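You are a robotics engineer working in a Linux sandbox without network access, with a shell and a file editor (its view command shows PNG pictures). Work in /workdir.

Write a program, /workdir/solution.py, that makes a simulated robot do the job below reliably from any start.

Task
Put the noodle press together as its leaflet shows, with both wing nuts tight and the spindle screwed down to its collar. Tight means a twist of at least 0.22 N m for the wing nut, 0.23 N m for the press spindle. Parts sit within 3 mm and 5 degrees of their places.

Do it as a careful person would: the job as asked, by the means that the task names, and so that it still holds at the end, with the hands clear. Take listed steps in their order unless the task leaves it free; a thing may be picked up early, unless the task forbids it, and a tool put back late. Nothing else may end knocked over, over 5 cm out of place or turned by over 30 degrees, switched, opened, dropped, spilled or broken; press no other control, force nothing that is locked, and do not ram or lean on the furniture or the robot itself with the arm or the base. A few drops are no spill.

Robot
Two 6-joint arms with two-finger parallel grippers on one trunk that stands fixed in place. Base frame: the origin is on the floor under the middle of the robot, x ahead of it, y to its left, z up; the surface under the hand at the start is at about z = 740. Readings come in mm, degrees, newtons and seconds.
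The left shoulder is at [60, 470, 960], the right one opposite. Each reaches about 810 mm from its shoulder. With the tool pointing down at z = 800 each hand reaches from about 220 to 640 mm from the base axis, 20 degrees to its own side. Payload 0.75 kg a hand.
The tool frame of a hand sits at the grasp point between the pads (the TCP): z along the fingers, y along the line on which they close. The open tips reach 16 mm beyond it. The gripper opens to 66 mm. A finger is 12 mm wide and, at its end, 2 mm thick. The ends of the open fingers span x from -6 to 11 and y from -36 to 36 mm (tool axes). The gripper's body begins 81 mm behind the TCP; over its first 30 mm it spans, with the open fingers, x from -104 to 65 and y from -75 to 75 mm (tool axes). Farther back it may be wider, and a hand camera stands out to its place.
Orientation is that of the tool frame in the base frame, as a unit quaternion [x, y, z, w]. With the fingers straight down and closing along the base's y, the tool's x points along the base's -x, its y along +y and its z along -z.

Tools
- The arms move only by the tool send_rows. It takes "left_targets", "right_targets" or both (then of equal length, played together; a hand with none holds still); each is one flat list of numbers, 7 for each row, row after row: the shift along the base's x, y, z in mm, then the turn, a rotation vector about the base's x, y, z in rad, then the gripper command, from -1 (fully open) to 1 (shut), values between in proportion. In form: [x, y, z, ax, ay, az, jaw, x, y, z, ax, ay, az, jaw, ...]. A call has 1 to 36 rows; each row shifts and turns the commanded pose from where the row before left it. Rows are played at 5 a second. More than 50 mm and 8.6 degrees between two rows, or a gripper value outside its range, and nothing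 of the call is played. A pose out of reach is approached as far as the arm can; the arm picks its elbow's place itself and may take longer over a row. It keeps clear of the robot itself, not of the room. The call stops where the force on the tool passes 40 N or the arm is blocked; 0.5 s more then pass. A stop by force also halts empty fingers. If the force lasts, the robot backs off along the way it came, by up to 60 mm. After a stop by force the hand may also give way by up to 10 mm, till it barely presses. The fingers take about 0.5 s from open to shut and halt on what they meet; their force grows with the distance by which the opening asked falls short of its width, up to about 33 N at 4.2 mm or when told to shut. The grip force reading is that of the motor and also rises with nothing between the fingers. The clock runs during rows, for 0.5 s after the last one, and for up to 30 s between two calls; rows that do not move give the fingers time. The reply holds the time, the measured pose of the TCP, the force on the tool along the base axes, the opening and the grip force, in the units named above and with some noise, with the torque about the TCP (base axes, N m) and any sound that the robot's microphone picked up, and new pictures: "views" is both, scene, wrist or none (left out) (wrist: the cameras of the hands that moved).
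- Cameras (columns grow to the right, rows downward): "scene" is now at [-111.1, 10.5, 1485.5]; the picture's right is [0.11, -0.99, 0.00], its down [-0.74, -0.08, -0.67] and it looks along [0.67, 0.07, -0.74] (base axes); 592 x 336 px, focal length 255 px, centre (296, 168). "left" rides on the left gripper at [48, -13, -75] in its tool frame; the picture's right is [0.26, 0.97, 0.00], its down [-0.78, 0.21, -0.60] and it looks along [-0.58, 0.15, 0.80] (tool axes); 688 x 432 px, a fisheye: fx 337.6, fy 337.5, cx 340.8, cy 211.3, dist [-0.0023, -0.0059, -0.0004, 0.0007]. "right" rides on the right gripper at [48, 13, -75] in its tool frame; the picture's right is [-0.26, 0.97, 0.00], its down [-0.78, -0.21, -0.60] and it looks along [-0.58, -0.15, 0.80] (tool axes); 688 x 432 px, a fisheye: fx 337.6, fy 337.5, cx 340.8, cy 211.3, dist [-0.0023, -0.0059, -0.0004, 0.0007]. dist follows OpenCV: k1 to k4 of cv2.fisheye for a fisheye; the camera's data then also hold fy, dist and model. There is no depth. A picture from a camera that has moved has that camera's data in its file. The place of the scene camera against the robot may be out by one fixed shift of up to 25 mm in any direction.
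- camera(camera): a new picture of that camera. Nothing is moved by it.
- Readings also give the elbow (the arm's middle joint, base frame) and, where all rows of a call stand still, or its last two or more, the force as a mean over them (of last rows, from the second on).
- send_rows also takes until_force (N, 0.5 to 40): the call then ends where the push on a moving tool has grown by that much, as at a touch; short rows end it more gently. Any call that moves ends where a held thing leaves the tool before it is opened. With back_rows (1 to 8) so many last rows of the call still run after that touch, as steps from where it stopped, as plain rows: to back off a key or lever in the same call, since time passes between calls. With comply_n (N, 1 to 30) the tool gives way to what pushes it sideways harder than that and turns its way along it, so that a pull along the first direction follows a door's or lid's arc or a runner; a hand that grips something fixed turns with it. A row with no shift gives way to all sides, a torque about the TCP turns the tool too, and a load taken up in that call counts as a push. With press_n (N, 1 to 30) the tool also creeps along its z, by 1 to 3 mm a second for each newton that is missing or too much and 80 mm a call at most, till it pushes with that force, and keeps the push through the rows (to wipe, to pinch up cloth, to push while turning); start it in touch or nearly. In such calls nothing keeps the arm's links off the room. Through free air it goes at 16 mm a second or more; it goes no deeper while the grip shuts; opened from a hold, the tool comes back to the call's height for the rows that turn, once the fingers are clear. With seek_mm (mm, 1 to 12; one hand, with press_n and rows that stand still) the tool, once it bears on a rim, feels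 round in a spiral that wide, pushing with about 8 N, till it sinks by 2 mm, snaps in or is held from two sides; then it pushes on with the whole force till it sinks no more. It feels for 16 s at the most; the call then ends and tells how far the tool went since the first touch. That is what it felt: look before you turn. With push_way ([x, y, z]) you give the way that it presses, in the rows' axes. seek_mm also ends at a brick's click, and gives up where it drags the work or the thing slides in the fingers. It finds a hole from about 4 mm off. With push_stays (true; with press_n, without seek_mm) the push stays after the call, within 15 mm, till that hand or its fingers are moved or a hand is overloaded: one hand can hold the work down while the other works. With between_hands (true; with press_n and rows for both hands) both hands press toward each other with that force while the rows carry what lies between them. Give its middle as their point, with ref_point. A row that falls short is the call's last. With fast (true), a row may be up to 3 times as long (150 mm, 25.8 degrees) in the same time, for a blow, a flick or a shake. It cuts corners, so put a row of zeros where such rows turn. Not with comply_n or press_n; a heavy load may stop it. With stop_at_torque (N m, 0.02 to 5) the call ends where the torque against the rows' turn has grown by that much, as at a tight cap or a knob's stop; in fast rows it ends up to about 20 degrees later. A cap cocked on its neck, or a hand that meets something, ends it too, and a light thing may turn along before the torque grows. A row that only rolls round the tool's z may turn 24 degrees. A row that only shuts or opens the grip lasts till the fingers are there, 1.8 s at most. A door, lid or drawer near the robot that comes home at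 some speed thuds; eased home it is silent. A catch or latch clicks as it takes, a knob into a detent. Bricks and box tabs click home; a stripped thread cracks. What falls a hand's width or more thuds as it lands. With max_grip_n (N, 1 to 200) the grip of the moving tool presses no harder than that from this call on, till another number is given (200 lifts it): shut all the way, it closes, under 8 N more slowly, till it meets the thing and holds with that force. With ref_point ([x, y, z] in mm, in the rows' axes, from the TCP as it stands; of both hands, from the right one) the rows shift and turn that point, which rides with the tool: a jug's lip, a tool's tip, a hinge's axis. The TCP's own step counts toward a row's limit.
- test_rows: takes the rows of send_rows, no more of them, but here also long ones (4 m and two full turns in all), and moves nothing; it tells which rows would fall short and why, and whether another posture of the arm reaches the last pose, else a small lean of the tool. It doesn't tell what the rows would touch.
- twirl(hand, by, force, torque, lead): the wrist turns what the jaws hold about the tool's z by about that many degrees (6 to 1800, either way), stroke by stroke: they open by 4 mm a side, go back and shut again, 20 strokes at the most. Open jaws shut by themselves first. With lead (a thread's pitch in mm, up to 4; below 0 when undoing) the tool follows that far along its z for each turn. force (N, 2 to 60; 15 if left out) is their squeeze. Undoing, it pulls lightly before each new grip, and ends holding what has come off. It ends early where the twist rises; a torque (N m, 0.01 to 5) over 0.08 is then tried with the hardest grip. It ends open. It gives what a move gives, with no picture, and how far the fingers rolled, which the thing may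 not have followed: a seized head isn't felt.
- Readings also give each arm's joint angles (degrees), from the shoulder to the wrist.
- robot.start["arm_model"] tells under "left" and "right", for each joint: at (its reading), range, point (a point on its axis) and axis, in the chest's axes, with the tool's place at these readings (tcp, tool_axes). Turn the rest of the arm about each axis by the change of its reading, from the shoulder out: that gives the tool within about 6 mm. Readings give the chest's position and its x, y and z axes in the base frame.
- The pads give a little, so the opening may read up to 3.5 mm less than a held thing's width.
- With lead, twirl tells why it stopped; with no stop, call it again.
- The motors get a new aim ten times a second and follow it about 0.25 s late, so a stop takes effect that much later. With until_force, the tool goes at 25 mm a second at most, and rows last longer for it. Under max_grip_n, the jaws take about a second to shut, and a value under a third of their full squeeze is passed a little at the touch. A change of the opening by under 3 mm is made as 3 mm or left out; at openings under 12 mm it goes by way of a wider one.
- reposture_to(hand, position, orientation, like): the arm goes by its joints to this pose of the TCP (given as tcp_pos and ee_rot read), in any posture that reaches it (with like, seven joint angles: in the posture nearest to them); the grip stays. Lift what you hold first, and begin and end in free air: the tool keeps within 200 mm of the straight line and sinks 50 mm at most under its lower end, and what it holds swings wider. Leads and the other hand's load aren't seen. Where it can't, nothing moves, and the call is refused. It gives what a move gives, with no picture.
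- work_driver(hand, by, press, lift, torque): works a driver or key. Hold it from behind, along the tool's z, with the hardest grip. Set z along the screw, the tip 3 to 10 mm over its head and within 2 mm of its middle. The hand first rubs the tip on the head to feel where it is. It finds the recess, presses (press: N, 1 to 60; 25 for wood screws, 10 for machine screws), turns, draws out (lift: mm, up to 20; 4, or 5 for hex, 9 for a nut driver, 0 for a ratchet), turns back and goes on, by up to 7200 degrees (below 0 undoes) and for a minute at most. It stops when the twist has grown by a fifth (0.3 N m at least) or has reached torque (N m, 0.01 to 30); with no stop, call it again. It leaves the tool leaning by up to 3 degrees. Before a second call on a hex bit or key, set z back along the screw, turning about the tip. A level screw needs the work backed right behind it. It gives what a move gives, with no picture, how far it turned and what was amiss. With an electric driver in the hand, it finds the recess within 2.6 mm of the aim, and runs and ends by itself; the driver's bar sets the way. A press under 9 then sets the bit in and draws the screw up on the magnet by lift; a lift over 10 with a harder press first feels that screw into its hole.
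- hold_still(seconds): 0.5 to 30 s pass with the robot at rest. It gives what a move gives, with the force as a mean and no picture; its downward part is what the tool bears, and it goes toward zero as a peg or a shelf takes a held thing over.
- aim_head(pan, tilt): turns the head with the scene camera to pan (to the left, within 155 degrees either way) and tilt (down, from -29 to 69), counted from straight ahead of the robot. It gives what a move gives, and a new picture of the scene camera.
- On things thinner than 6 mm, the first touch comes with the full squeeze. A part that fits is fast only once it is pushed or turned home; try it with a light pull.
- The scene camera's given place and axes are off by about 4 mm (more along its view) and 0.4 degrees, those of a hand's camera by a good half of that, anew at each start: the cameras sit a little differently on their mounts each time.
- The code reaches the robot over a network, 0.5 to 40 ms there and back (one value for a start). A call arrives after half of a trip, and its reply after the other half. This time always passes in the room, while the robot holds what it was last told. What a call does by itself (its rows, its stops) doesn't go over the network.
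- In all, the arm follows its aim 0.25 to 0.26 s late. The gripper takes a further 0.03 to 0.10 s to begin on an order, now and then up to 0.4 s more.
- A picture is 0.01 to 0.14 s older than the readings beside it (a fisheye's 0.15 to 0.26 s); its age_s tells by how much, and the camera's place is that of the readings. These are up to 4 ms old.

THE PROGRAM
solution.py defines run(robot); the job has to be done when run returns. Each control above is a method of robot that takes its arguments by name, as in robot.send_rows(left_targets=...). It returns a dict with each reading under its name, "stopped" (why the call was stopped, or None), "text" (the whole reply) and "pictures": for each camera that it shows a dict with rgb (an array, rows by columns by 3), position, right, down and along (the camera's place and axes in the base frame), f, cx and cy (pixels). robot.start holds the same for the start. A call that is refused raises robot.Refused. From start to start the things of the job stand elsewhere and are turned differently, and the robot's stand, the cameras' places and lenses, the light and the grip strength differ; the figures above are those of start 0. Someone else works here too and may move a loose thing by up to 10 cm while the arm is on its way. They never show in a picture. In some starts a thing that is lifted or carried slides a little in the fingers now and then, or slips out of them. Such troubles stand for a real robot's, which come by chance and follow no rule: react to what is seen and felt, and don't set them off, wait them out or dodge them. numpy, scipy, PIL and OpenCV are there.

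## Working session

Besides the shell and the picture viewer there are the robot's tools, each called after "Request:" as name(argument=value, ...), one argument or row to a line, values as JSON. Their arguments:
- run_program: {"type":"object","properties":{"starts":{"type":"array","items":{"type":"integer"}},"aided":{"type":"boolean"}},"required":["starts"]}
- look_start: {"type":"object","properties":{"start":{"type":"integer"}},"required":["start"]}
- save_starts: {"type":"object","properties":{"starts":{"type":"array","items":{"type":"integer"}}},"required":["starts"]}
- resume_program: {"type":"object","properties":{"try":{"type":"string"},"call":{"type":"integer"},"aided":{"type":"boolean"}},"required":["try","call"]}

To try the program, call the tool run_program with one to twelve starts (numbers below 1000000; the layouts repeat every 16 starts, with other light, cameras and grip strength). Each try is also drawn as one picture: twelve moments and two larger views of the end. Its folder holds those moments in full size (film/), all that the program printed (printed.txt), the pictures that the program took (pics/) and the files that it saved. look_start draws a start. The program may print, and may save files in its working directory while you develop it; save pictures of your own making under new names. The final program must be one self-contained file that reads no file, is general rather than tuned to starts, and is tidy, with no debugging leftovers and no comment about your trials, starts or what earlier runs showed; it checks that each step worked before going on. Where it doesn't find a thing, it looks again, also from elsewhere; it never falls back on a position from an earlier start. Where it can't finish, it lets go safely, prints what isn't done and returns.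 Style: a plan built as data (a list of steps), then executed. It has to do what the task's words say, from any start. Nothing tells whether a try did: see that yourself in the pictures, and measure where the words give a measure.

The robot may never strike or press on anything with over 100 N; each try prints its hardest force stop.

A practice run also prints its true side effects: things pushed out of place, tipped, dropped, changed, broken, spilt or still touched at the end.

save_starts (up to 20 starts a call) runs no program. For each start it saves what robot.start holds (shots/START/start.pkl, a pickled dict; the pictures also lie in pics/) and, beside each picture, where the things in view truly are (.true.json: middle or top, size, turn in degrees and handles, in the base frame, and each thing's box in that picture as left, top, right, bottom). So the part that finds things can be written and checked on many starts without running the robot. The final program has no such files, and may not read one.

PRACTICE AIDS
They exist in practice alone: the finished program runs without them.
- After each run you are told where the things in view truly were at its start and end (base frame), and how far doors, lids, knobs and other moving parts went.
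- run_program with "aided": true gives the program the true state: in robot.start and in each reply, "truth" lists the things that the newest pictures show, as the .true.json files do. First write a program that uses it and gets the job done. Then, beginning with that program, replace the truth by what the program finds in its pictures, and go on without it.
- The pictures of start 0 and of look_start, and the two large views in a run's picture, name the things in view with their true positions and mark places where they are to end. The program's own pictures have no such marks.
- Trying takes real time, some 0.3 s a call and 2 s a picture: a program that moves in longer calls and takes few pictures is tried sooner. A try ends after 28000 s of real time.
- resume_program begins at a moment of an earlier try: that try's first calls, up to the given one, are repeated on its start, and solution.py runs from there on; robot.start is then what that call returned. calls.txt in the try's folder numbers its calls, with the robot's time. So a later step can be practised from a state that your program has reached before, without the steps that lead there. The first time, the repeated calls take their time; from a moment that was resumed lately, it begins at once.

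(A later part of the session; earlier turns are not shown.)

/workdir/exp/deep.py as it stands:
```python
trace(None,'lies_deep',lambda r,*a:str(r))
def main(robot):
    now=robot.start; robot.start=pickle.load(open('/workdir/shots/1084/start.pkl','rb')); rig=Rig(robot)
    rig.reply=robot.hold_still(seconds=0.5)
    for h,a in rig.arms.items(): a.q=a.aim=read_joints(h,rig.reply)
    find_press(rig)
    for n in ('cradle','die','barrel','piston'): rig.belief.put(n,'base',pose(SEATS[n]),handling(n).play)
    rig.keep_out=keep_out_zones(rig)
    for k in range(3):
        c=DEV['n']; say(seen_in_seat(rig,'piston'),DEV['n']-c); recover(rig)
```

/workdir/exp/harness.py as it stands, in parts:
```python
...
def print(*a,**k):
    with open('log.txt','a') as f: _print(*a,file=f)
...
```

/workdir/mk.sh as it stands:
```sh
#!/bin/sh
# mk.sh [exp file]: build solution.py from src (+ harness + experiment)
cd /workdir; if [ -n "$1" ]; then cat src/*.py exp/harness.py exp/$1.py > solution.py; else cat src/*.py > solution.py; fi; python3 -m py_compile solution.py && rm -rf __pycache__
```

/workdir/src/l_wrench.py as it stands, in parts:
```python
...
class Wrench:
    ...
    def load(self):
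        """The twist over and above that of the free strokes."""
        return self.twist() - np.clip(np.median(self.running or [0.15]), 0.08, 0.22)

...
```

View /workdir/runs/072_start1084/film.png

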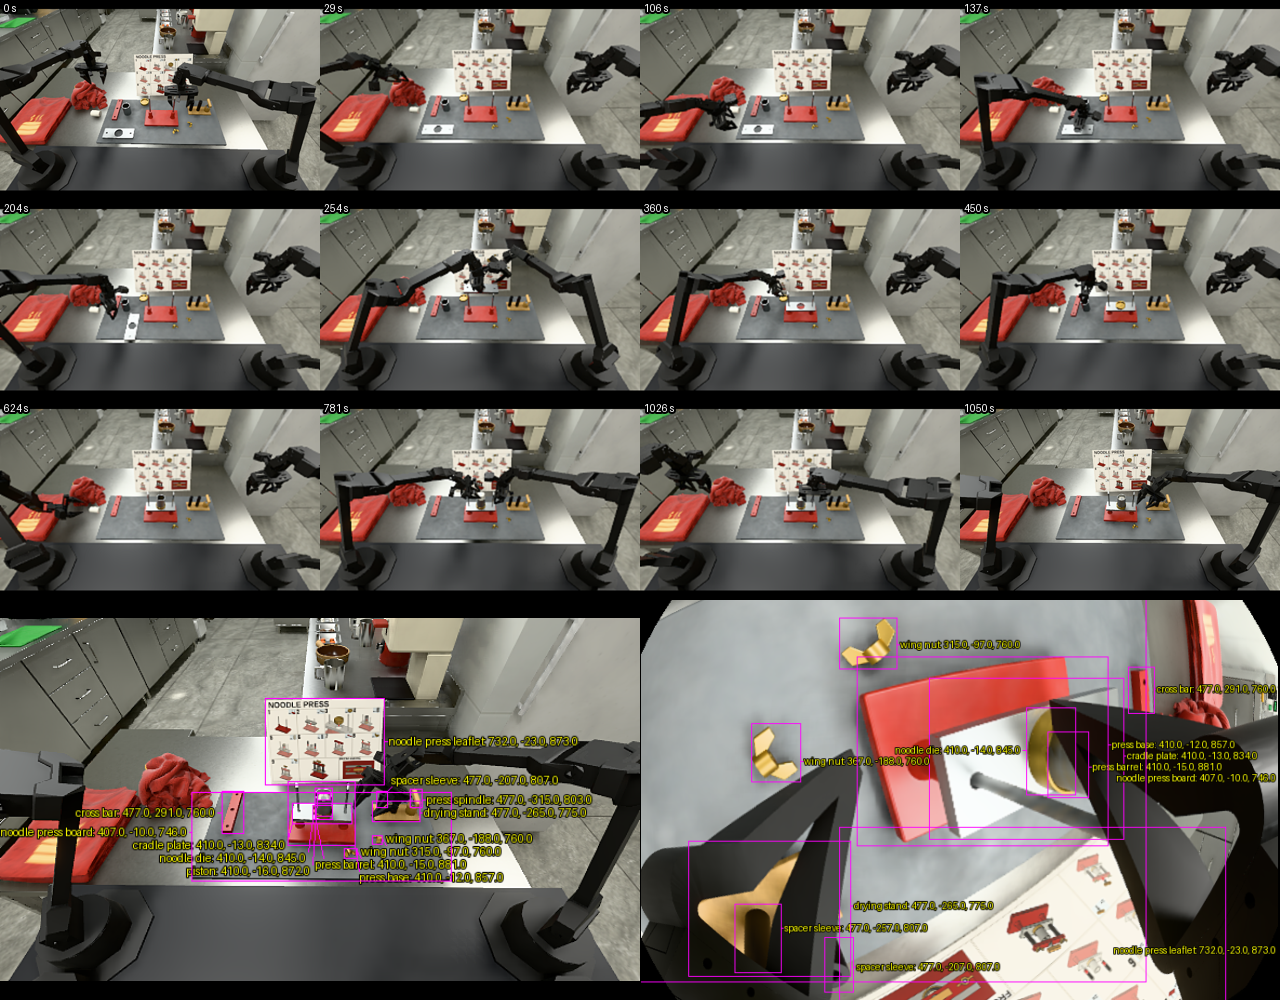

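```bash
cd /workdir; sed -n 36,135p src/h_rig.py; python3 - <<'E'
import pickle,numpy as np
np.set_printoptions(precision=1,suppress=True,linewidth=200)
for n,nm,a,r in pickle.load(open('/workdir/runs/072_start1084/log.pkl','rb')):
    print(n,nm,{k:np.reshape(v,(-1,7)).sum(0)[:3] for k,v in a.items() if 'targets' in k},np.array(r['left_tcp_pos']),np.array(r['right_tcp_pos']),np.array(r['left_joint angles']),np.array(r['right_joint angles']))
E
```

```text
        self.opening, self.width = FULL_OPENING, reply[hand + "_gripper_width"]
        self.held, self.held_width = None, 0.0
        self.lens = View(reply["pictures"][hand])
        self.lens.pose = inv(forward(hand, self.q)) @ self.lens.pose
        self.mounts = [self.lens.pose]  # readings of the camera's pose in the tool frame
        self.asked = self.command()
        if np.linalg.norm(rotvec(self.asked[:3, :3] @ STRAIGHT_DOWN)) < 0.02:  # the rest of the lean is sag, too
            self.asked[:3, :3] = STRAIGHT_DOWN

    def sees(self, points):
        """Which points (in the tool frame) the camera has in view, past the open fingers."""
        flat, eye = points.reshape(-1, 3), self.lens.pose[:3, 3]
        free = np.isinf(self.lens.cast([(*body, 2.0) for body in hand_bodies(np.eye(4), FULL_OPENING)[1:]], unit(flat - eye))[0])
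        return (free & self.lens.inside(self.lens.project(flat), 15)).reshape(points.shape[:-1])

    def give(self):
        """How far the joints sag at their aim, and how much play they have there."""
        tools = forward(self.hand, self.aim + 1e-4 * np.eye(7, 6))
        tip, wrist = (10 * (z[:6] - z[6]) for z in (tools[:, 2, 3], tools[:, 2, 3] - TOOL * tools[:, 2, 2]))
        torque = self.WEIGHT * wrist + 0.8 * (tip - wrist) + 0.5 * bool(self.held) * tip
        return torque / self.STIFFNESS, self.PLAY + np.radians([0, 1.33, 0, 0, 0, 0]) * np.abs(wrist)

    def command(self):
        """The pose to ask for, so that the joints come to rest at their aim."""
        sag, play = self.give()
        return forward(self.hand, self.aim + self.bias + sag + play * self.side)

    def rows(self, path):
        """Rows that take the joints along a path of postures."""
        rows = []
        for q in path:
            moves = np.abs(q - self.aim) * LEVERS > 0.12
            self.side, self.aim = np.where(moves, np.sign(q - self.aim), self.side), np.where(moves, q, self.aim)
            step = difference(self.command(), self.asked)
            only_rolls = np.linalg.norm(step[:3]) < 0.1 and np.linalg.norm(np.cross(step[3:], self.asked[:3, 2])) < 3e-4
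            parts = 1 + int(max(np.linalg.norm(step[:3]) / 49.5, np.degrees(np.linalg.norm(step[3:])) / (23.5 if only_rolls else 8.55)))
            step = np.r_[np.round(step[:3] / parts, 1), np.round(step[3:] / parts, 4)]  # no finer than the robot counts
            self.asked = pose(self.asked[:3, 3] + parts * step[:3], Rotation.from_rotvec(parts * step[3:]).as_matrix() @ self.asked[:3, :3])
            rows += [[*step, 1 - 2 * self.opening / FULL_OPENING]] * parts
        return rows

    def stopped(self):
        """After a stop, rows count from the pose that keeps the tool where it is."""
        self.relax()
        self.asked = forward(self.hand, self.q + 0.76 * self.give()[0])

    def learn(self):
        """Puts what the joints fell short by, in free air, down to bias."""
        self.bias, self.aim = np.clip(self.bias + self.aim - self.q, -self.MOST_BIAS, self.MOST_BIAS), self.q

    def relax(self):
        """From the next row on, the arm stays where it is and pushes nowhere."""
        self.aim, self.side = self.q, np.zeros(6)


def eased(length, step):
    """Shares of a way that start and end slowly and are at most one step apart."""
    n = int(np.ceil(length / step)) + 2 * (length > 0.5 * step) + (length == 0)
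    speeds = np.minimum(np.minimum(np.arange(1, n + 1), np.arange(n, 0, -1) ** 1.5), 3)
    return np.cumsum(speeds) / speeds.sum()


def between(A, B, shares):
    """Poses on the straight way from A to B."""
    d = difference(B, A)
    return np.array([pose(A[:3, 3] + s * d[:3], Rotation.from_rotvec(s * d[3:]).as_matrix() @ A[:3, :3]) for s in shares])


class Rig:
    """Moves the arms, takes pictures, and keeps what is believed about the robot and the things around it."""

    def __init__(self, robot):
        self.robot, self.reply = robot, robot.start
        self.arms = {hand: Arm(hand, robot.start) for hand in HANDS}
        self.belief = Belief()
        self.keep_out = []  # (shape, pose) of spaces that the arms stay out of
        self.last_seen = {}  # for each part that is missing, a point near which it should be
        self.misses = []  # (hand, tool pose) of the grasps that failed
        self.vain_searches = 0  # since a part was last found

    def call(self, name, **arguments):
        self.reply = getattr(self.robot, name)(**arguments)
        for hand, arm in self.arms.items():
            q, arm.width = read_joints(hand, self.reply), self.reply[hand + "_gripper_width"]
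            if np.abs(q - arm.q).max() > 1e-3:
                self.belief.moved(hand, np.linalg.norm(q - arm.q))
            arm.q = q
        return self.reply

    # Where things are.
    def tool(self, hand, x=None):
        return self.belief.tool(hand, self.arms[hand].q, x)

    def where(self, name, x=None):
        carrier = self.belief.carrier(name)
        frame = np.eye(4) if carrier is None else self.tool(carrier, x) if carrier in HANDS else self.where(carrier, x)
        return frame @ self.belief.local(name, x)

    def grip(self, hand):
        """The held part's pose in the tool frame."""
1 send_rows {'right_targets': array([ -23.2, -333.6,   79.7])} [ 317.8  424.5 1060.2] [ 335.9 -400.4 1041.1] [ 10.2 -25.3   0.  115.2  -0.2  79.7   0.4] [ 12.5 -29.8   0.  125.    2.8  60.3  -0.1]
2 aim_head {} [ 317.8  424.5 1060.2] [ 335.5 -400.4 1041.3] [ 10.2 -25.3   0.  115.2  -0.2  79.7   0.4] [ 12.5 -29.9   0.  125.1   2.8  60.3  -0.1]
3 send_rows {'right_targets': array([ 12.1, -20.4,   2.9])} [ 317.8  424.5 1060.2] [ 344.9 -420.9 1042.1] [ 10.2 -25.3   0.  115.2  -0.2  79.7   0.4] [  9.9 -26.8   0.  121.8  -0.2  63.8   0.7]
4 send_rows {'left_targets': array([-166.4, -212.6,  -43.7])} [ 153.9  215.  1019.3] [ 344.9 -421.  1042. ] [ 41.3 -21.8   0.  129.1  42.3  74.5   6.4] [  9.9 -26.8   0.  121.8  -0.2  63.8   0.7]
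5 send_rows {'left_targets': array([-132.4,   78. ,   56. ])} [  19.8  292.7 1071.5] [ 344.9 -421.  1042.1] [ 84.2 -60.9   0.  138.   18.3  67.6  57.6] [  9.9 -26.7   0.  121.8  -0.2  63.8   0.7]
6 send_rows {'left_targets': array([155.2, 228.7,  43.2])} [ 172.   515.3 1114.4] [ 344.9 -421.  1042.1] [-51.8 -52.8   0.  120.5  17.9 102.5 -61.7] [  9.9 -26.7   0.  121.8  -0.2  63.8   0.7]
7 send_rows {'right_targets': array([  -9.9,  281.6, -107.2])} [ 172.   515.5 1114.4] [ 336.3 -145.4  934.8] [-51.8 -52.8   0.  120.5  17.9 102.5 -61.8] [32.4 18.2  0.  99.  41.5 72.   3.4]
8 send_rows {'right_targets': array([ 30.4,  13.4, -29.2])} [ 172.   515.4 1114.4] [ 368.4 -130.9  909.8] [-51.8 -52.8   0.  120.5  17.9 102.5 -61.8] [ 33.4  18.9   0.  101.8  42.8  56.4   2.8]
9 send_rows {'left_targets': array([ 18.5, -28. ,   0.9])} [  64.8  593.1 1160. ] [ 368.9 -130.6  909.4] [-122.4  -34.2    0.   105.9   25.5  125.5 -132.9] [ 33.4  18.9   0.  101.9  43.   56.2   2.7]
```

```bash
cd /workdir; sed -i 's/a.q=a.aim=read_joints(h,rig.reply)/a.q=a.aim=read_joints(h,rig.reply); a.asked=a.command()/' exp/deep.py; ./mk.sh deep
```

```text
(no output)
```

Request:
resume_program(
  try="070_start1084",
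  call=309,
  aided=true,
)

```text
start 1084: the program ran to its end; ended at 1098 s after 26 calls; force stops 0; side effects: none; picture: runs/073_start1084/film.png
truly, at the start (base frame, mm): cradle plate middle [292.0, 240.0, 759.0], turned -90.0 degrees; noodle die middle [539.0, 111.0, 764.0], turned -5.0 degrees; press barrel middle [452.0, 218.0, 789.0], turned 53.0 degrees; piston middle [437.0, 424.0, 760.0], turned -4.0 degrees; spacer sleeve middle [477.0, -207.0, 807.0], turned -90.0 degrees; spacer sleeve middle [477.0, -257.0, 807.0], turned -90.0 degrees; cross bar middle [477.0, 291.0, 760.0], turned -1.0 degrees; wing nut middle [364.0, -188.0, 761.0], turned -166.0 degrees; wing nut middle [313.0, -94.0, 761.0], turned -64.0 degrees; press spindle middle [477.0, -315.0, 803.0], turned 0.0 degrees; press base middle [407.0, -10.0, 857.0], turned -90.0 degrees; noodle press board middle [407.0, -10.0, 746.0], turned -90.0 degrees; staff t-shirt middle [574.0, 522.0, 784.0], its own corners (two of the hem, then the upper outer ends) [[480.0, 514.0, 744.0], [585.0, 541.0, 742.0], [494.0, 393.0, 752.0], [504.0, 582.0, 741.0]], the middle of its top edge [685.0, 490.0, 745.0], 12% lying open; drying stand middle [477.0, -265.0, 775.0], turned -90.0 degrees; noodle press leaflet middle [732.0, -23.0, 873.0], turned -87.0 degrees
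truly, at the end (base frame, mm): cradle plate middle [407.0, -11.0, 834.0], turned 90.0 degrees; noodle die middle [408.0, -12.0, 845.0], turned 77.0 degrees; press barrel middle [408.0, -13.0, 881.0], turned -126.0 degrees; piston middle [408.0, -14.0, 872.0], turned -154.0 degrees; spacer sleeve middle [477.0, -207.0, 807.0], turned -90.0 degrees; spacer sleeve middle [477.0, -257.0, 807.0], turned -90.0 degrees; cross bar middle [477.0, 291.0, 760.0], turned -1.0 degrees; wing nut middle [367.0, -188.0, 760.0], turned -166.0 degrees; wing nut middle [315.0, -97.0, 760.0], turned -64.0 degrees; press spindle middle [477.0, -315.0, 803.0], turned 0.0 degrees; press base middle [407.0, -10.0, 857.0], turned -90.0 degrees; noodle press board middle [407.0, -10.0, 746.0], turned -90.0 degrees; drying stand middle [477.0, -265.0, 775.0], turned -90.0 degrees; staff t-shirt middle [574.0, 522.0, 784.0], its own corners (two of the hem, then the upper outer ends) [[480.0, 514.0, 744.0], [585.0, 541.0, 742.0], [494.0, 393.0, 752.0], [504.0, 582.0, 741.0]], the middle of its top edge [685.0, 490.0, 745.0], 12% lying open
True 2
True 2
True 2
real 64 s, cpu 4, calls 25, 185 MB
```

```bash
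cd /workdir; cut -c1-200 runs/$(ls runs | tail -1)/log.txt | head -40
```

```text
    hunt base 25/0.49[416  -4 752] -3/0.26[ 695 -154  752] 
 #4 look left | base 0.56/201 z1.0 | board 0.68/50 z1.0
    gauge 0.90/164 z1.5 
 #7 look right | base 0.54/208 z1.0 | board 0.69/48 z0.8
    gauge 0.94/174 z2.1 
 #9 look right | base 0.58/165 z0.5 | board 0.70/40 z0.7
    off_axis [ 1.1 -2.3] pla[0,-1] t0 die[1,-2] t0 bar[1,-3] t0 pis[1,-4] t0 
    lies_deep True 
    seen_in_seat piston [0. 0. 0.] [0. 0. 0.] at[407 -10 872] t0 err[-1.1  3.9  0.3] y-154 t0 
True 2
 #13 look right | base 0.82/176 z0.9 | board 0.85/60 z0.8
 #15 look right | base 0.62/177 z1.3 | board 0.71/40 z0.6
    off_axis [ 1.1 -2.4] pla[0,-1] t0 die[1,-2] t0 bar[1,-3] t0 pis[1,-4] t0 
    lies_deep True 
    seen_in_seat piston [0. 0. 0.] [ 0.  0. -0.] at[407 -10 872] t0 err[-1.2  4.1  0.3] y-154 t0 
True 2
 #19 look right | base 0.81/178 z0.5 | board 0.85/60 z0.8
 #21 look right | base 0.59/172 z1.0 | board 0.69/37 z0.5
    off_axis [ 1.1 -2.4] pla[0,-1] t0 die[1,-2] t0 bar[1,-3] t0 pis[1,-4] t0 
    lies_deep True 
    seen_in_seat piston [0. 0. 0.] [ 0.  0. -0.] at[407 -10 872] t0 err[-1.   4.2  0.3] y-154 t0 
True 2
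 #25 look right | base 0.83/182 z0.4 | board 0.86/61 z0.7
real 64 s, cpu 4, calls 25, 185 MB
```

```bash
cd /workdir; ./mk.sh; cp solution.py old/solution_final5.py; rm -rf old/src_final5; cp -r src old/src_final5; grep -n "truth\|pickle\|open(" solution.py; diff old/solution_final4.py solution.py
```

```text
1820a1821,1834
> def lies_deep(view, T, others):
>     """Whether a view shows a piston at T in the barrel: its white top, and the darker wall over it. An empty barrel shines yellow."""
>     circle, eye, pixels = spins(24)[:, :3, 0], view.pose[:3, 3], []
>     for rings in (((11, 58), (14, 58)), ((21.3, 62), (21.3, 66))):
>         points = apply(T, np.vstack([radius * circle + height * Z for radius, height in rings]))
>         uv, hidden_from = view.project(points), view.cast([*others, *view.blockers], unit(points - eye))[0]
>         shown = view.inside(uv) & (np.linalg.norm(points - eye, axis=1) < hidden_from)
>         if shown.sum() < 12:
>             return False
>         pixels.append(tuple(np.rint(uv[shown]).astype(int).T[::-1]))
>     top, wall = pixels
>     return view.likeness()[top][:, WHITE].mean() > 0.35 and np.median(view.rgb[wall]) < 0.85 * np.median(view.rgb[top])
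> 
> 
2434a2449,2450
>         if name == "piston" and view.found["barrel"] and lies_deep(view, shifted(seat, off_axis(rig)), others):
>             return accept_if_seated(rig, name, seat)
```

Request:
run_program(
  starts=[1090,1092,1093,1095,1099,1100],
)

```text
start 1090: the program ran to its end; ended at 2532 s after 969 calls; force stops 0; side effects: none; picture: runs/074_start1090/film.png
truly, at the start (base frame, mm): cradle plate middle [342.0, 290.0, 759.0], turned -90.0 degrees; noodle die middle [578.0, 184.0, 764.0], turned 144.0 degrees; press barrel middle [572.0, 295.0, 789.0], turned -90.0 degrees; piston middle [512.0, 365.0, 781.0], turned -90.0 degrees; spacer sleeve middle [527.0, -157.0, 807.0], turned -90.0 degrees; spacer sleeve middle [527.0, -207.0, 807.0], turned -90.0 degrees; cross bar middle [432.0, 290.0, 760.0], turned -90.0 degrees; wing nut middle [589.0, -24.0, 760.0], turned -71.0 degrees; wing nut middle [292.0, -44.0, 760.0], turned 84.0 degrees; press spindle middle [527.0, -265.0, 803.0], turned 0.0 degrees; press base middle [457.0, 40.0, 857.0], turned -90.0 degrees; noodle press board middle [457.0, 40.0, 746.0], turned -90.0 degrees; drying stand middle [527.0, -215.0, 775.0], turned -90.0 degrees; noodle press leaflet middle [780.0, 26.0, 873.0], turned -92.0 degrees
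truly, at the end (base frame, mm): cradle plate middle [457.0, 39.0, 834.0], turned 90.0 degrees; noodle die middle [458.0, 40.0, 845.0], turned 127.0 degrees; press barrel middle [457.0, 40.0, 881.0], turned -74.0 degrees; piston middle [456.0, 39.0, 872.0], turned -50.0 degrees; spacer sleeve middle [458.0, 110.0, 886.0], turned -59.0 degrees; spacer sleeve middle [457.0, -30.0, 886.0], turned -134.0 degrees; cross bar middle [456.0, 41.0, 939.0], turned -90.0 degrees; wing nut middle [457.0, 110.0, 958.0], turned 82.0 degrees; wing nut middle [457.0, -30.0, 958.0], turned 167.0 degrees; press spindle middle [456.0, 41.0, 950.0], turned 90.0 degrees; drying stand middle [525.0, -217.0, 775.0], turned -90.0 degrees; staff t-shirt middle [624.0, 572.0, 784.0], its own corners (two of the hem, then the upper outer ends) [[530.0, 564.0, 744.0], [635.0, 591.0, 742.0], [544.0, 443.0, 752.0], [554.0, 632.0, 741.0]], the middle of its top edge [735.0, 540.0, 745.0], 12% lying open
Done: find the press.
Done: find the parts.
Done: fetch parts that will be hard to reach.
Done: slide the cradle plate down the rods.
Done: set the die in the cradle, cup up.
Done: stand the barrel in the die.
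Done: drop the piston into the barrel, seat up.
Done: see that the barrel stands in the middle.
Done: put the first sleeve on its rod.
Done: put the second sleeve on its rod.
Done: lay the cross bar on the sleeves.
The nut left is down, and took a twist of 0.41 N m.
Done: screw the first wing nut tight.
The nut right is down, and took a twist of 0.48 N m.
Done: screw the second wing nut tight.
The spindle is down, and took a twist of 0.63 N m.
Done: screw the spindle down to its collar.

start 1092: the program ran to its end; ended at 2679 s after 990 calls; force stops 0; side effects: none; picture: runs/074_start1092/film.png
truly, at the start (base frame, mm): cradle plate middle [276.0, 380.0, 759.0], turned -109.0 degrees; noodle die middle [281.0, 26.0, 764.0], turned -25.0 degrees; press barrel middle [433.0, 449.0, 777.0], turned -57.0 degrees; piston middle [524.0, 381.0, 781.0], turned 132.0 degrees; spacer sleeve middle [477.0, -157.0, 807.0], turned -90.0 degrees; spacer sleeve middle [477.0, -207.0, 807.0], turned -90.0 degrees; cross bar middle [476.0, 264.0, 760.0], turned 158.0 degrees; wing nut middle [389.0, -183.0, 761.0], turned 15.0 degrees; wing nut middle [258.0, -283.0, 761.0], turned -121.0 degrees; press spindle middle [477.0, -265.0, 803.0], turned 0.0 degrees; press base middle [407.0, 40.0, 857.0], turned -90.0 degrees; noodle press board middle [407.0, 40.0, 746.0], turned -90.0 degrees; drying stand middle [477.0, -215.0, 775.0], turned -90.0 degrees; noodle press leaflet middle [709.0, 22.0, 873.0], turned -95.0 degrees
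truly, at the end (base frame, mm): cradle plate middle [408.0, 39.0, 834.0], turned 90.0 degrees; noodle die middle [408.0, 40.0, 845.0], turned 127.0 degrees; press barrel middle [408.0, 40.0, 881.0], turned 98.0 degrees; piston middle [407.0, 41.0, 872.0], turned 13.0 degrees; spacer sleeve middle [407.0, 110.0, 886.0], turned -34.0 degrees; spacer sleeve middle [407.0, -30.0, 886.0], turned 45.0 degrees; cross bar middle [407.0, 40.0, 939.0], turned -90.0 degrees; wing nut middle [407.0, 110.0, 958.0], turned -100.0 degrees; wing nut middle [407.0, -30.0, 958.0], turned 112.0 degrees; press spindle middle [407.0, 40.0, 950.0], turned 89.0 degrees; drying stand middle [476.0, -216.0, 775.0], turned -90.0 degrees; staff t-shirt middle [574.0, 572.0, 784.0], its own corners (two of the hem, then the upper outer ends) [[480.0, 564.0, 744.0], [585.0, 591.0, 742.0], [494.0, 443.0, 752.0], [504.0, 632.0, 741.0]], the middle of its top edge [685.0, 540.0, 745.0], 12% lying open
Done: find the press.
Done: find the parts.
Done: fetch parts that will be hard to reach.
Done: slide the cradle plate down the rods.
Done: set the die in the cradle, cup up.
Done: stand the barrel in the die.
Done: drop the piston into the barrel, seat up.
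Done: see that the barrel stands in the middle.
Done: put the first sleeve on its rod.
Done: put the second sleeve on its rod.
Done: lay the cross bar on the sleeves.
Setback at 'screw the first wing nut tight': the left arm was stopped on its way (stopped in row 9 (right hand): the held thing left the tool; the commanded pose is now the measured one).
Setback at 'screw the first wing nut tight': the nut left has slipped out of the fingers.
The nut left is down, and took a twist of 0.45 N m.
Done: screw the first wing nut tight.
The nut right is down, and took a twist of 0.43 N m.
Done: screw the second wing nut tight.
The spindle is down, and took a twist of 0.73 N m.
Done: screw the spindle down to its collar.

start 1093: the program ran to its end; ended at 2546 s after 979 calls; force stops 0; side effects: none; picture: runs/074_start1093/film.png
truly, at the start (base frame, mm): cradle plate middle [292.0, 140.0, 759.0], turned -90.0 degrees; noodle die middle [467.0, 70.0, 764.0], turned -90.0 degrees; press barrel middle [526.0, 224.0, 789.0], turned 179.0 degrees; piston middle [430.0, 303.0, 769.0], turned -20.0 degrees; spacer sleeve middle [477.0, -307.0, 807.0], turned -90.0 degrees; spacer sleeve middle [477.0, -357.0, 807.0], turned -90.0 degrees; cross bar middle [362.0, 159.0, 760.0], turned -95.0 degrees; wing nut middle [228.0, -178.0, 750.0], turned 0.0 degrees; wing nut middle [374.0, -344.0, 761.0], turned -167.0 degrees; press spindle middle [477.0, -415.0, 803.0], turned 0.0 degrees; press base middle [407.0, -110.0, 857.0], turned -90.0 degrees; noodle press board middle [407.0, -110.0, 746.0], turned -90.0 degrees; drying stand middle [477.0, -365.0, 775.0], turned -90.0 degrees
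truly, at the end (base frame, mm): cradle plate middle [406.0, -110.0, 834.0], turned -90.0 degrees; noodle die middle [407.0, -110.0, 845.0], turned -51.0 degrees; press barrel middle [406.0, -110.0, 881.0], turned 106.0 degrees; piston middle [406.0, -110.0, 872.0], turned 157.0 degrees; spacer sleeve middle [407.0, -40.0, 886.0], turned 67.0 degrees; spacer sleeve middle [406.0, -180.0, 886.0], turned -166.0 degrees; cross bar middle [408.0, -110.0, 939.0], turned -90.0 degrees; wing nut middle [407.0, -40.0, 958.0], turned -40.0 degrees; wing nut middle [407.0, -180.0, 958.0], turned 146.0 degrees; press spindle middle [408.0, -110.0, 950.0], turned -60.0 degrees; drying stand middle [477.0, -365.0, 775.0], turned -90.0 degrees; staff t-shirt middle [574.0, 422.0, 784.0], its own corners (two of the hem, then the upper outer ends) [[480.0, 414.0, 744.0], [584.0, 441.0, 742.0], [493.0, 293.0, 752.0], [504.0, 482.0, 741.0]], the middle of its top edge [685.0, 390.0, 745.0], 12% lying open; folded staff t-shirt middle [407.0, 681.0, 769.0], turned -89.0 degrees; folded staff t-shirt middle [402.0, 675.0, 750.0], turned -91.0 degrees; press base middle [407.0, -110.0, 857.0], turned -90.0 degrees
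Done: find the press.
Done: find the parts.
Done: fetch parts that will be hard to reach.
Setback at 'slide the cradle plate down the rods': the cradle is not where it was.
Done: slide the cradle plate down the rods.
Done: set the die in the cradle, cup up.
Done: stand the barrel in the die.
Done: drop the piston into the barrel, seat up.
Done: see that the barrel stands in the middle.
Done: put the first sleeve on its rod.
Done: put the second sleeve on its rod.
Setback at 'lay the cross bar on the sleeves': the bar has slipped out of the fingers.
Done: lay the cross bar on the sleeves.
The nut left is down, and took a twist of 0.42 N m.
Done: screw the first wing nut tight.
The nut right is down, and took a twist of 0.40 N m.
Done: screw the second wing nut tight.
The spindle is down, and took a twist of 0.54 N m.
Done: screw the spindle down to its collar.

start 1095: the program ran to its end; ended at 2656 s after 1108 calls; force stops 0; side effects: none; picture: runs/074_start1095/film.png
truly, at the start (base frame, mm): cradle plate middle [392.0, 240.0, 759.0], turned -90.0 degrees; noodle die middle [584.0, 144.0, 764.0], turned 167.0 degrees; press barrel middle [617.0, 234.0, 789.0], turned -153.0 degrees; piston middle [548.0, 274.0, 781.0], turned -177.0 degrees; spacer sleeve middle [577.0, -207.0, 807.0], turned -90.0 degrees; spacer sleeve middle [577.0, -257.0, 807.0], turned -90.0 degrees; cross bar middle [477.0, 216.0, 760.0], turned 82.0 degrees; wing nut middle [666.0, -108.0, 761.0], turned 85.0 degrees; wing nut middle [478.0, -284.0, 761.0], turned 25.0 degrees; press spindle middle [577.0, -315.0, 803.0], turned 0.0 degrees; press base middle [507.0, -10.0, 857.0], turned -90.0 degrees; noodle press board middle [507.0, -10.0, 746.0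], turned -90.0 degrees
truly, at the end (base frame, mm): cradle plate middle [506.0, -10.0, 834.0], turned -90.0 degrees; noodle die middle [507.0, -10.0, 845.0], turned -179.0 degrees; press barrel middle [506.0, -9.0, 881.0], turned -91.0 degrees; piston middle [506.0, -8.0, 872.0], turned -102.0 degrees; spacer sleeve middle [507.0, 60.0, 886.0], turned -75.0 degrees; spacer sleeve middle [505.0, -80.0, 886.0], turned -8.0 degrees; cross bar middle [505.0, -9.0, 939.0], turned 90.0 degrees; wing nut middle [506.0, 60.0, 958.0], turned 23.0 degrees; wing nut middle [506.0, -80.0, 958.0], turned 48.0 degrees; press spindle middle [505.0, -9.0, 950.0], turned 45.0 degrees; drying stand middle [577.0, -265.0, 775.0], turned -90.0 degrees
Done: find the press.
Done: find the parts.
Done: fetch parts that will be hard to reach.
Done: slide the cradle plate down the rods.
Done: set the die in the cradle, cup up.
Done: stand the barrel in the die.
Done: drop the piston into the barrel, seat up.
Done: see that the barrel stands in the middle.
Done: put the first sleeve on its rod.
Done: put the second sleeve on its rod.
Done: lay the cross bar on the sleeves.
The nut left is down, and took a twist of 0.46 N m.
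Done: screw the first wing nut tight.
Setback at 'screw the second wing nut tight': the nut right has slipped out of the fingers.
The nut right is down, and took a twist of 0.50 N m.
Done: screw the second wing nut tight.
The spindle is down, and took a twist of 0.51 N m.
Done: screw the spindle down to its collar.

start 1099: the program ran to its end; ended at 2486 s after 916 calls; force stops 0; side effects: none; picture: runs/074_start1099/film.png
truly, at the start (base frame, mm): cradle plate middle [323.0, 373.0, 759.0], turned 95.0 degrees; noodle die middle [304.0, 92.0, 764.0], turned -161.0 degrees; press barrel middle [568.0, 408.0, 789.0], turned -42.0 degrees; piston middle [397.0, 515.0, 760.0], turned -176.0 degrees; spacer sleeve middle [527.0, -107.0, 807.0], turned -90.0 degrees; spacer sleeve middle [527.0, -157.0, 807.0], turned -90.0 degrees; cross bar middle [432.0, 340.0, 760.0], turned -90.0 degrees; wing nut middle [427.0, -45.0, 761.0], turned 176.0 degrees; wing nut middle [281.0, -47.0, 750.0], turned 60.0 degrees; press spindle middle [527.0, -215.0, 803.0], turned 0.0 degrees; press base middle [457.0, 90.0, 857.0], turned -90.0 degrees; noodle press board middle [457.0, 90.0, 746.0], turned -90.0 degrees; drying stand middle [527.0, -165.0, 775.0], turned -90.0 degrees; noodle press leaflet middle [757.0, 39.0, 873.0], turned -86.0 degrees
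truly, at the end (base frame, mm): cradle plate middle [457.0, 89.0, 834.0], turned -90.0 degrees; noodle die middle [457.0, 90.0, 845.0], turned 35.0 degrees; press barrel middle [457.0, 90.0, 881.0], turned 109.0 degrees; piston middle [456.0, 90.0, 872.0], turned 56.0 degrees; spacer sleeve middle [456.0, 160.0, 886.0], turned -176.0 degrees; spacer sleeve middle [457.0, 20.0, 886.0], turned -24.0 degrees; cross bar middle [456.0, 91.0, 939.0], turned 90.0 degrees; wing nut middle [457.0, 20.0, 958.0], turned 75.0 degrees; wing nut middle [457.0, 160.0, 958.0], turned -73.0 degrees; press spindle middle [456.0, 91.0, 950.0], turned 32.0 degrees; drying stand middle [527.0, -164.0, 775.0], turned -90.0 degrees
Done: find the press.
Done: find the parts.
Done: fetch parts that will be hard to reach.
Done: slide the cradle plate down the rods.
Done: set the die in the cradle, cup up.
Done: stand the barrel in the die.
Done: drop the piston into the barrel, seat up.
Done: see that the barrel stands in the middle.
Done: put the first sleeve on its rod.
Done: put the second sleeve on its rod.
Done: lay the cross bar on the sleeves.
The nut left is down, and took a twist of 0.51 N m.
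Done: screw the first wing nut tight.
The nut right is down, and took a twist of 0.45 N m.
Done: screw the second wing nut tight.
The spindle is down, and took a twist of 0.44 N m.
Done: screw the spindle down to its collar.

start 1100: the program ran to its end; ended at 2450 s after 932 calls; force stops 0; side effects: none; picture: runs/074_start1100/film.png
truly, at the start (base frame, mm): cradle plate middle [292.0, 240.0, 759.0], turned -90.0 degrees; noodle die middle [539.0, 111.0, 764.0], turned -5.0 degrees; press barrel middle [452.0, 218.0, 789.0], turned 53.0 degrees; piston middle [437.0, 424.0, 760.0], turned -4.0 degrees; spacer sleeve middle [477.0, -207.0, 807.0], turned -90.0 degrees; spacer sleeve middle [477.0, -257.0, 807.0], turned -90.0 degrees; cross bar middle [477.0, 291.0, 760.0], turned -1.0 degrees; wing nut middle [364.0, -188.0, 761.0], turned -166.0 degrees; wing nut middle [314.0, -94.0, 761.0], turned -64.0 degrees; press spindle middle [477.0, -315.0, 803.0], turned 0.0 degrees; press base middle [407.0, -10.0, 857.0], turned -90.0 degrees; noodle press board middle [407.0, -10.0, 746.0], turned -90.0 degrees; drying stand middle [477.0, -265.0, 775.0], turned -90.0 degrees; noodle press leaflet middle [732.0, -23.0, 873.0], turned -87.0 degrees
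truly, at the end (base frame, mm): cradle plate middle [408.0, -10.0, 834.0], turned 90.0 degrees; noodle die middle [407.0, -10.0, 845.0], turned 80.0 degrees; press barrel middle [408.0, -9.0, 881.0], turned -123.0 degrees; piston middle [407.0, -10.0, 872.0], turned -159.0 degrees; spacer sleeve middle [407.0, 61.0, 886.0], turned 16.0 degrees; spacer sleeve middle [407.0, -80.0, 886.0], turned 51.0 degrees; cross bar middle [406.0, -9.0, 939.0], turned -90.0 degrees; wing nut middle [406.0, -80.0, 958.0], turned 115.0 degrees; wing nut middle [407.0, 60.0, 958.0], turned 52.0 degrees; press spindle middle [406.0, -9.0, 950.0], turned 60.0 degrees; drying stand middle [477.0, -266.0, 775.0], turned -91.0 degrees; staff t-shirt middle [574.0, 523.0, 784.0], its own corners (two of the hem, then the upper outer ends) [[480.0, 514.0, 744.0], [584.0, 542.0, 742.0], [493.0, 393.0, 752.0], [504.0, 582.0, 741.0]], the middle of its top edge [685.0, 490.0, 745.0], 12% lying open
Done: find the press.
Done: find the parts.
Done: fetch parts that will be hard to reach.
Done: slide the cradle plate down the rods.
Done: set the die in the cradle, cup up.
Done: stand the barrel in the die.
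Done: drop the piston into the barrel, seat up.
Done: see that the barrel stands in the middle.
Done: put the first sleeve on its rod.
Done: put the second sleeve on its rod.
Done: lay the cross bar on the sleeves.
The nut left is down, and took a twist of 0.41 N m.
Done: screw the first wing nut tight.
The nut right is down, and took a twist of 0.41 N m.
Done: screw the second wing nut tight.
The spindle is down, and took a twist of 0.50 N m.
Done: screw the spindle down to its collar.
```

```bash
cd /workdir; cmp solution.py old/solution_final5.py && echo same
```

```text
same
```

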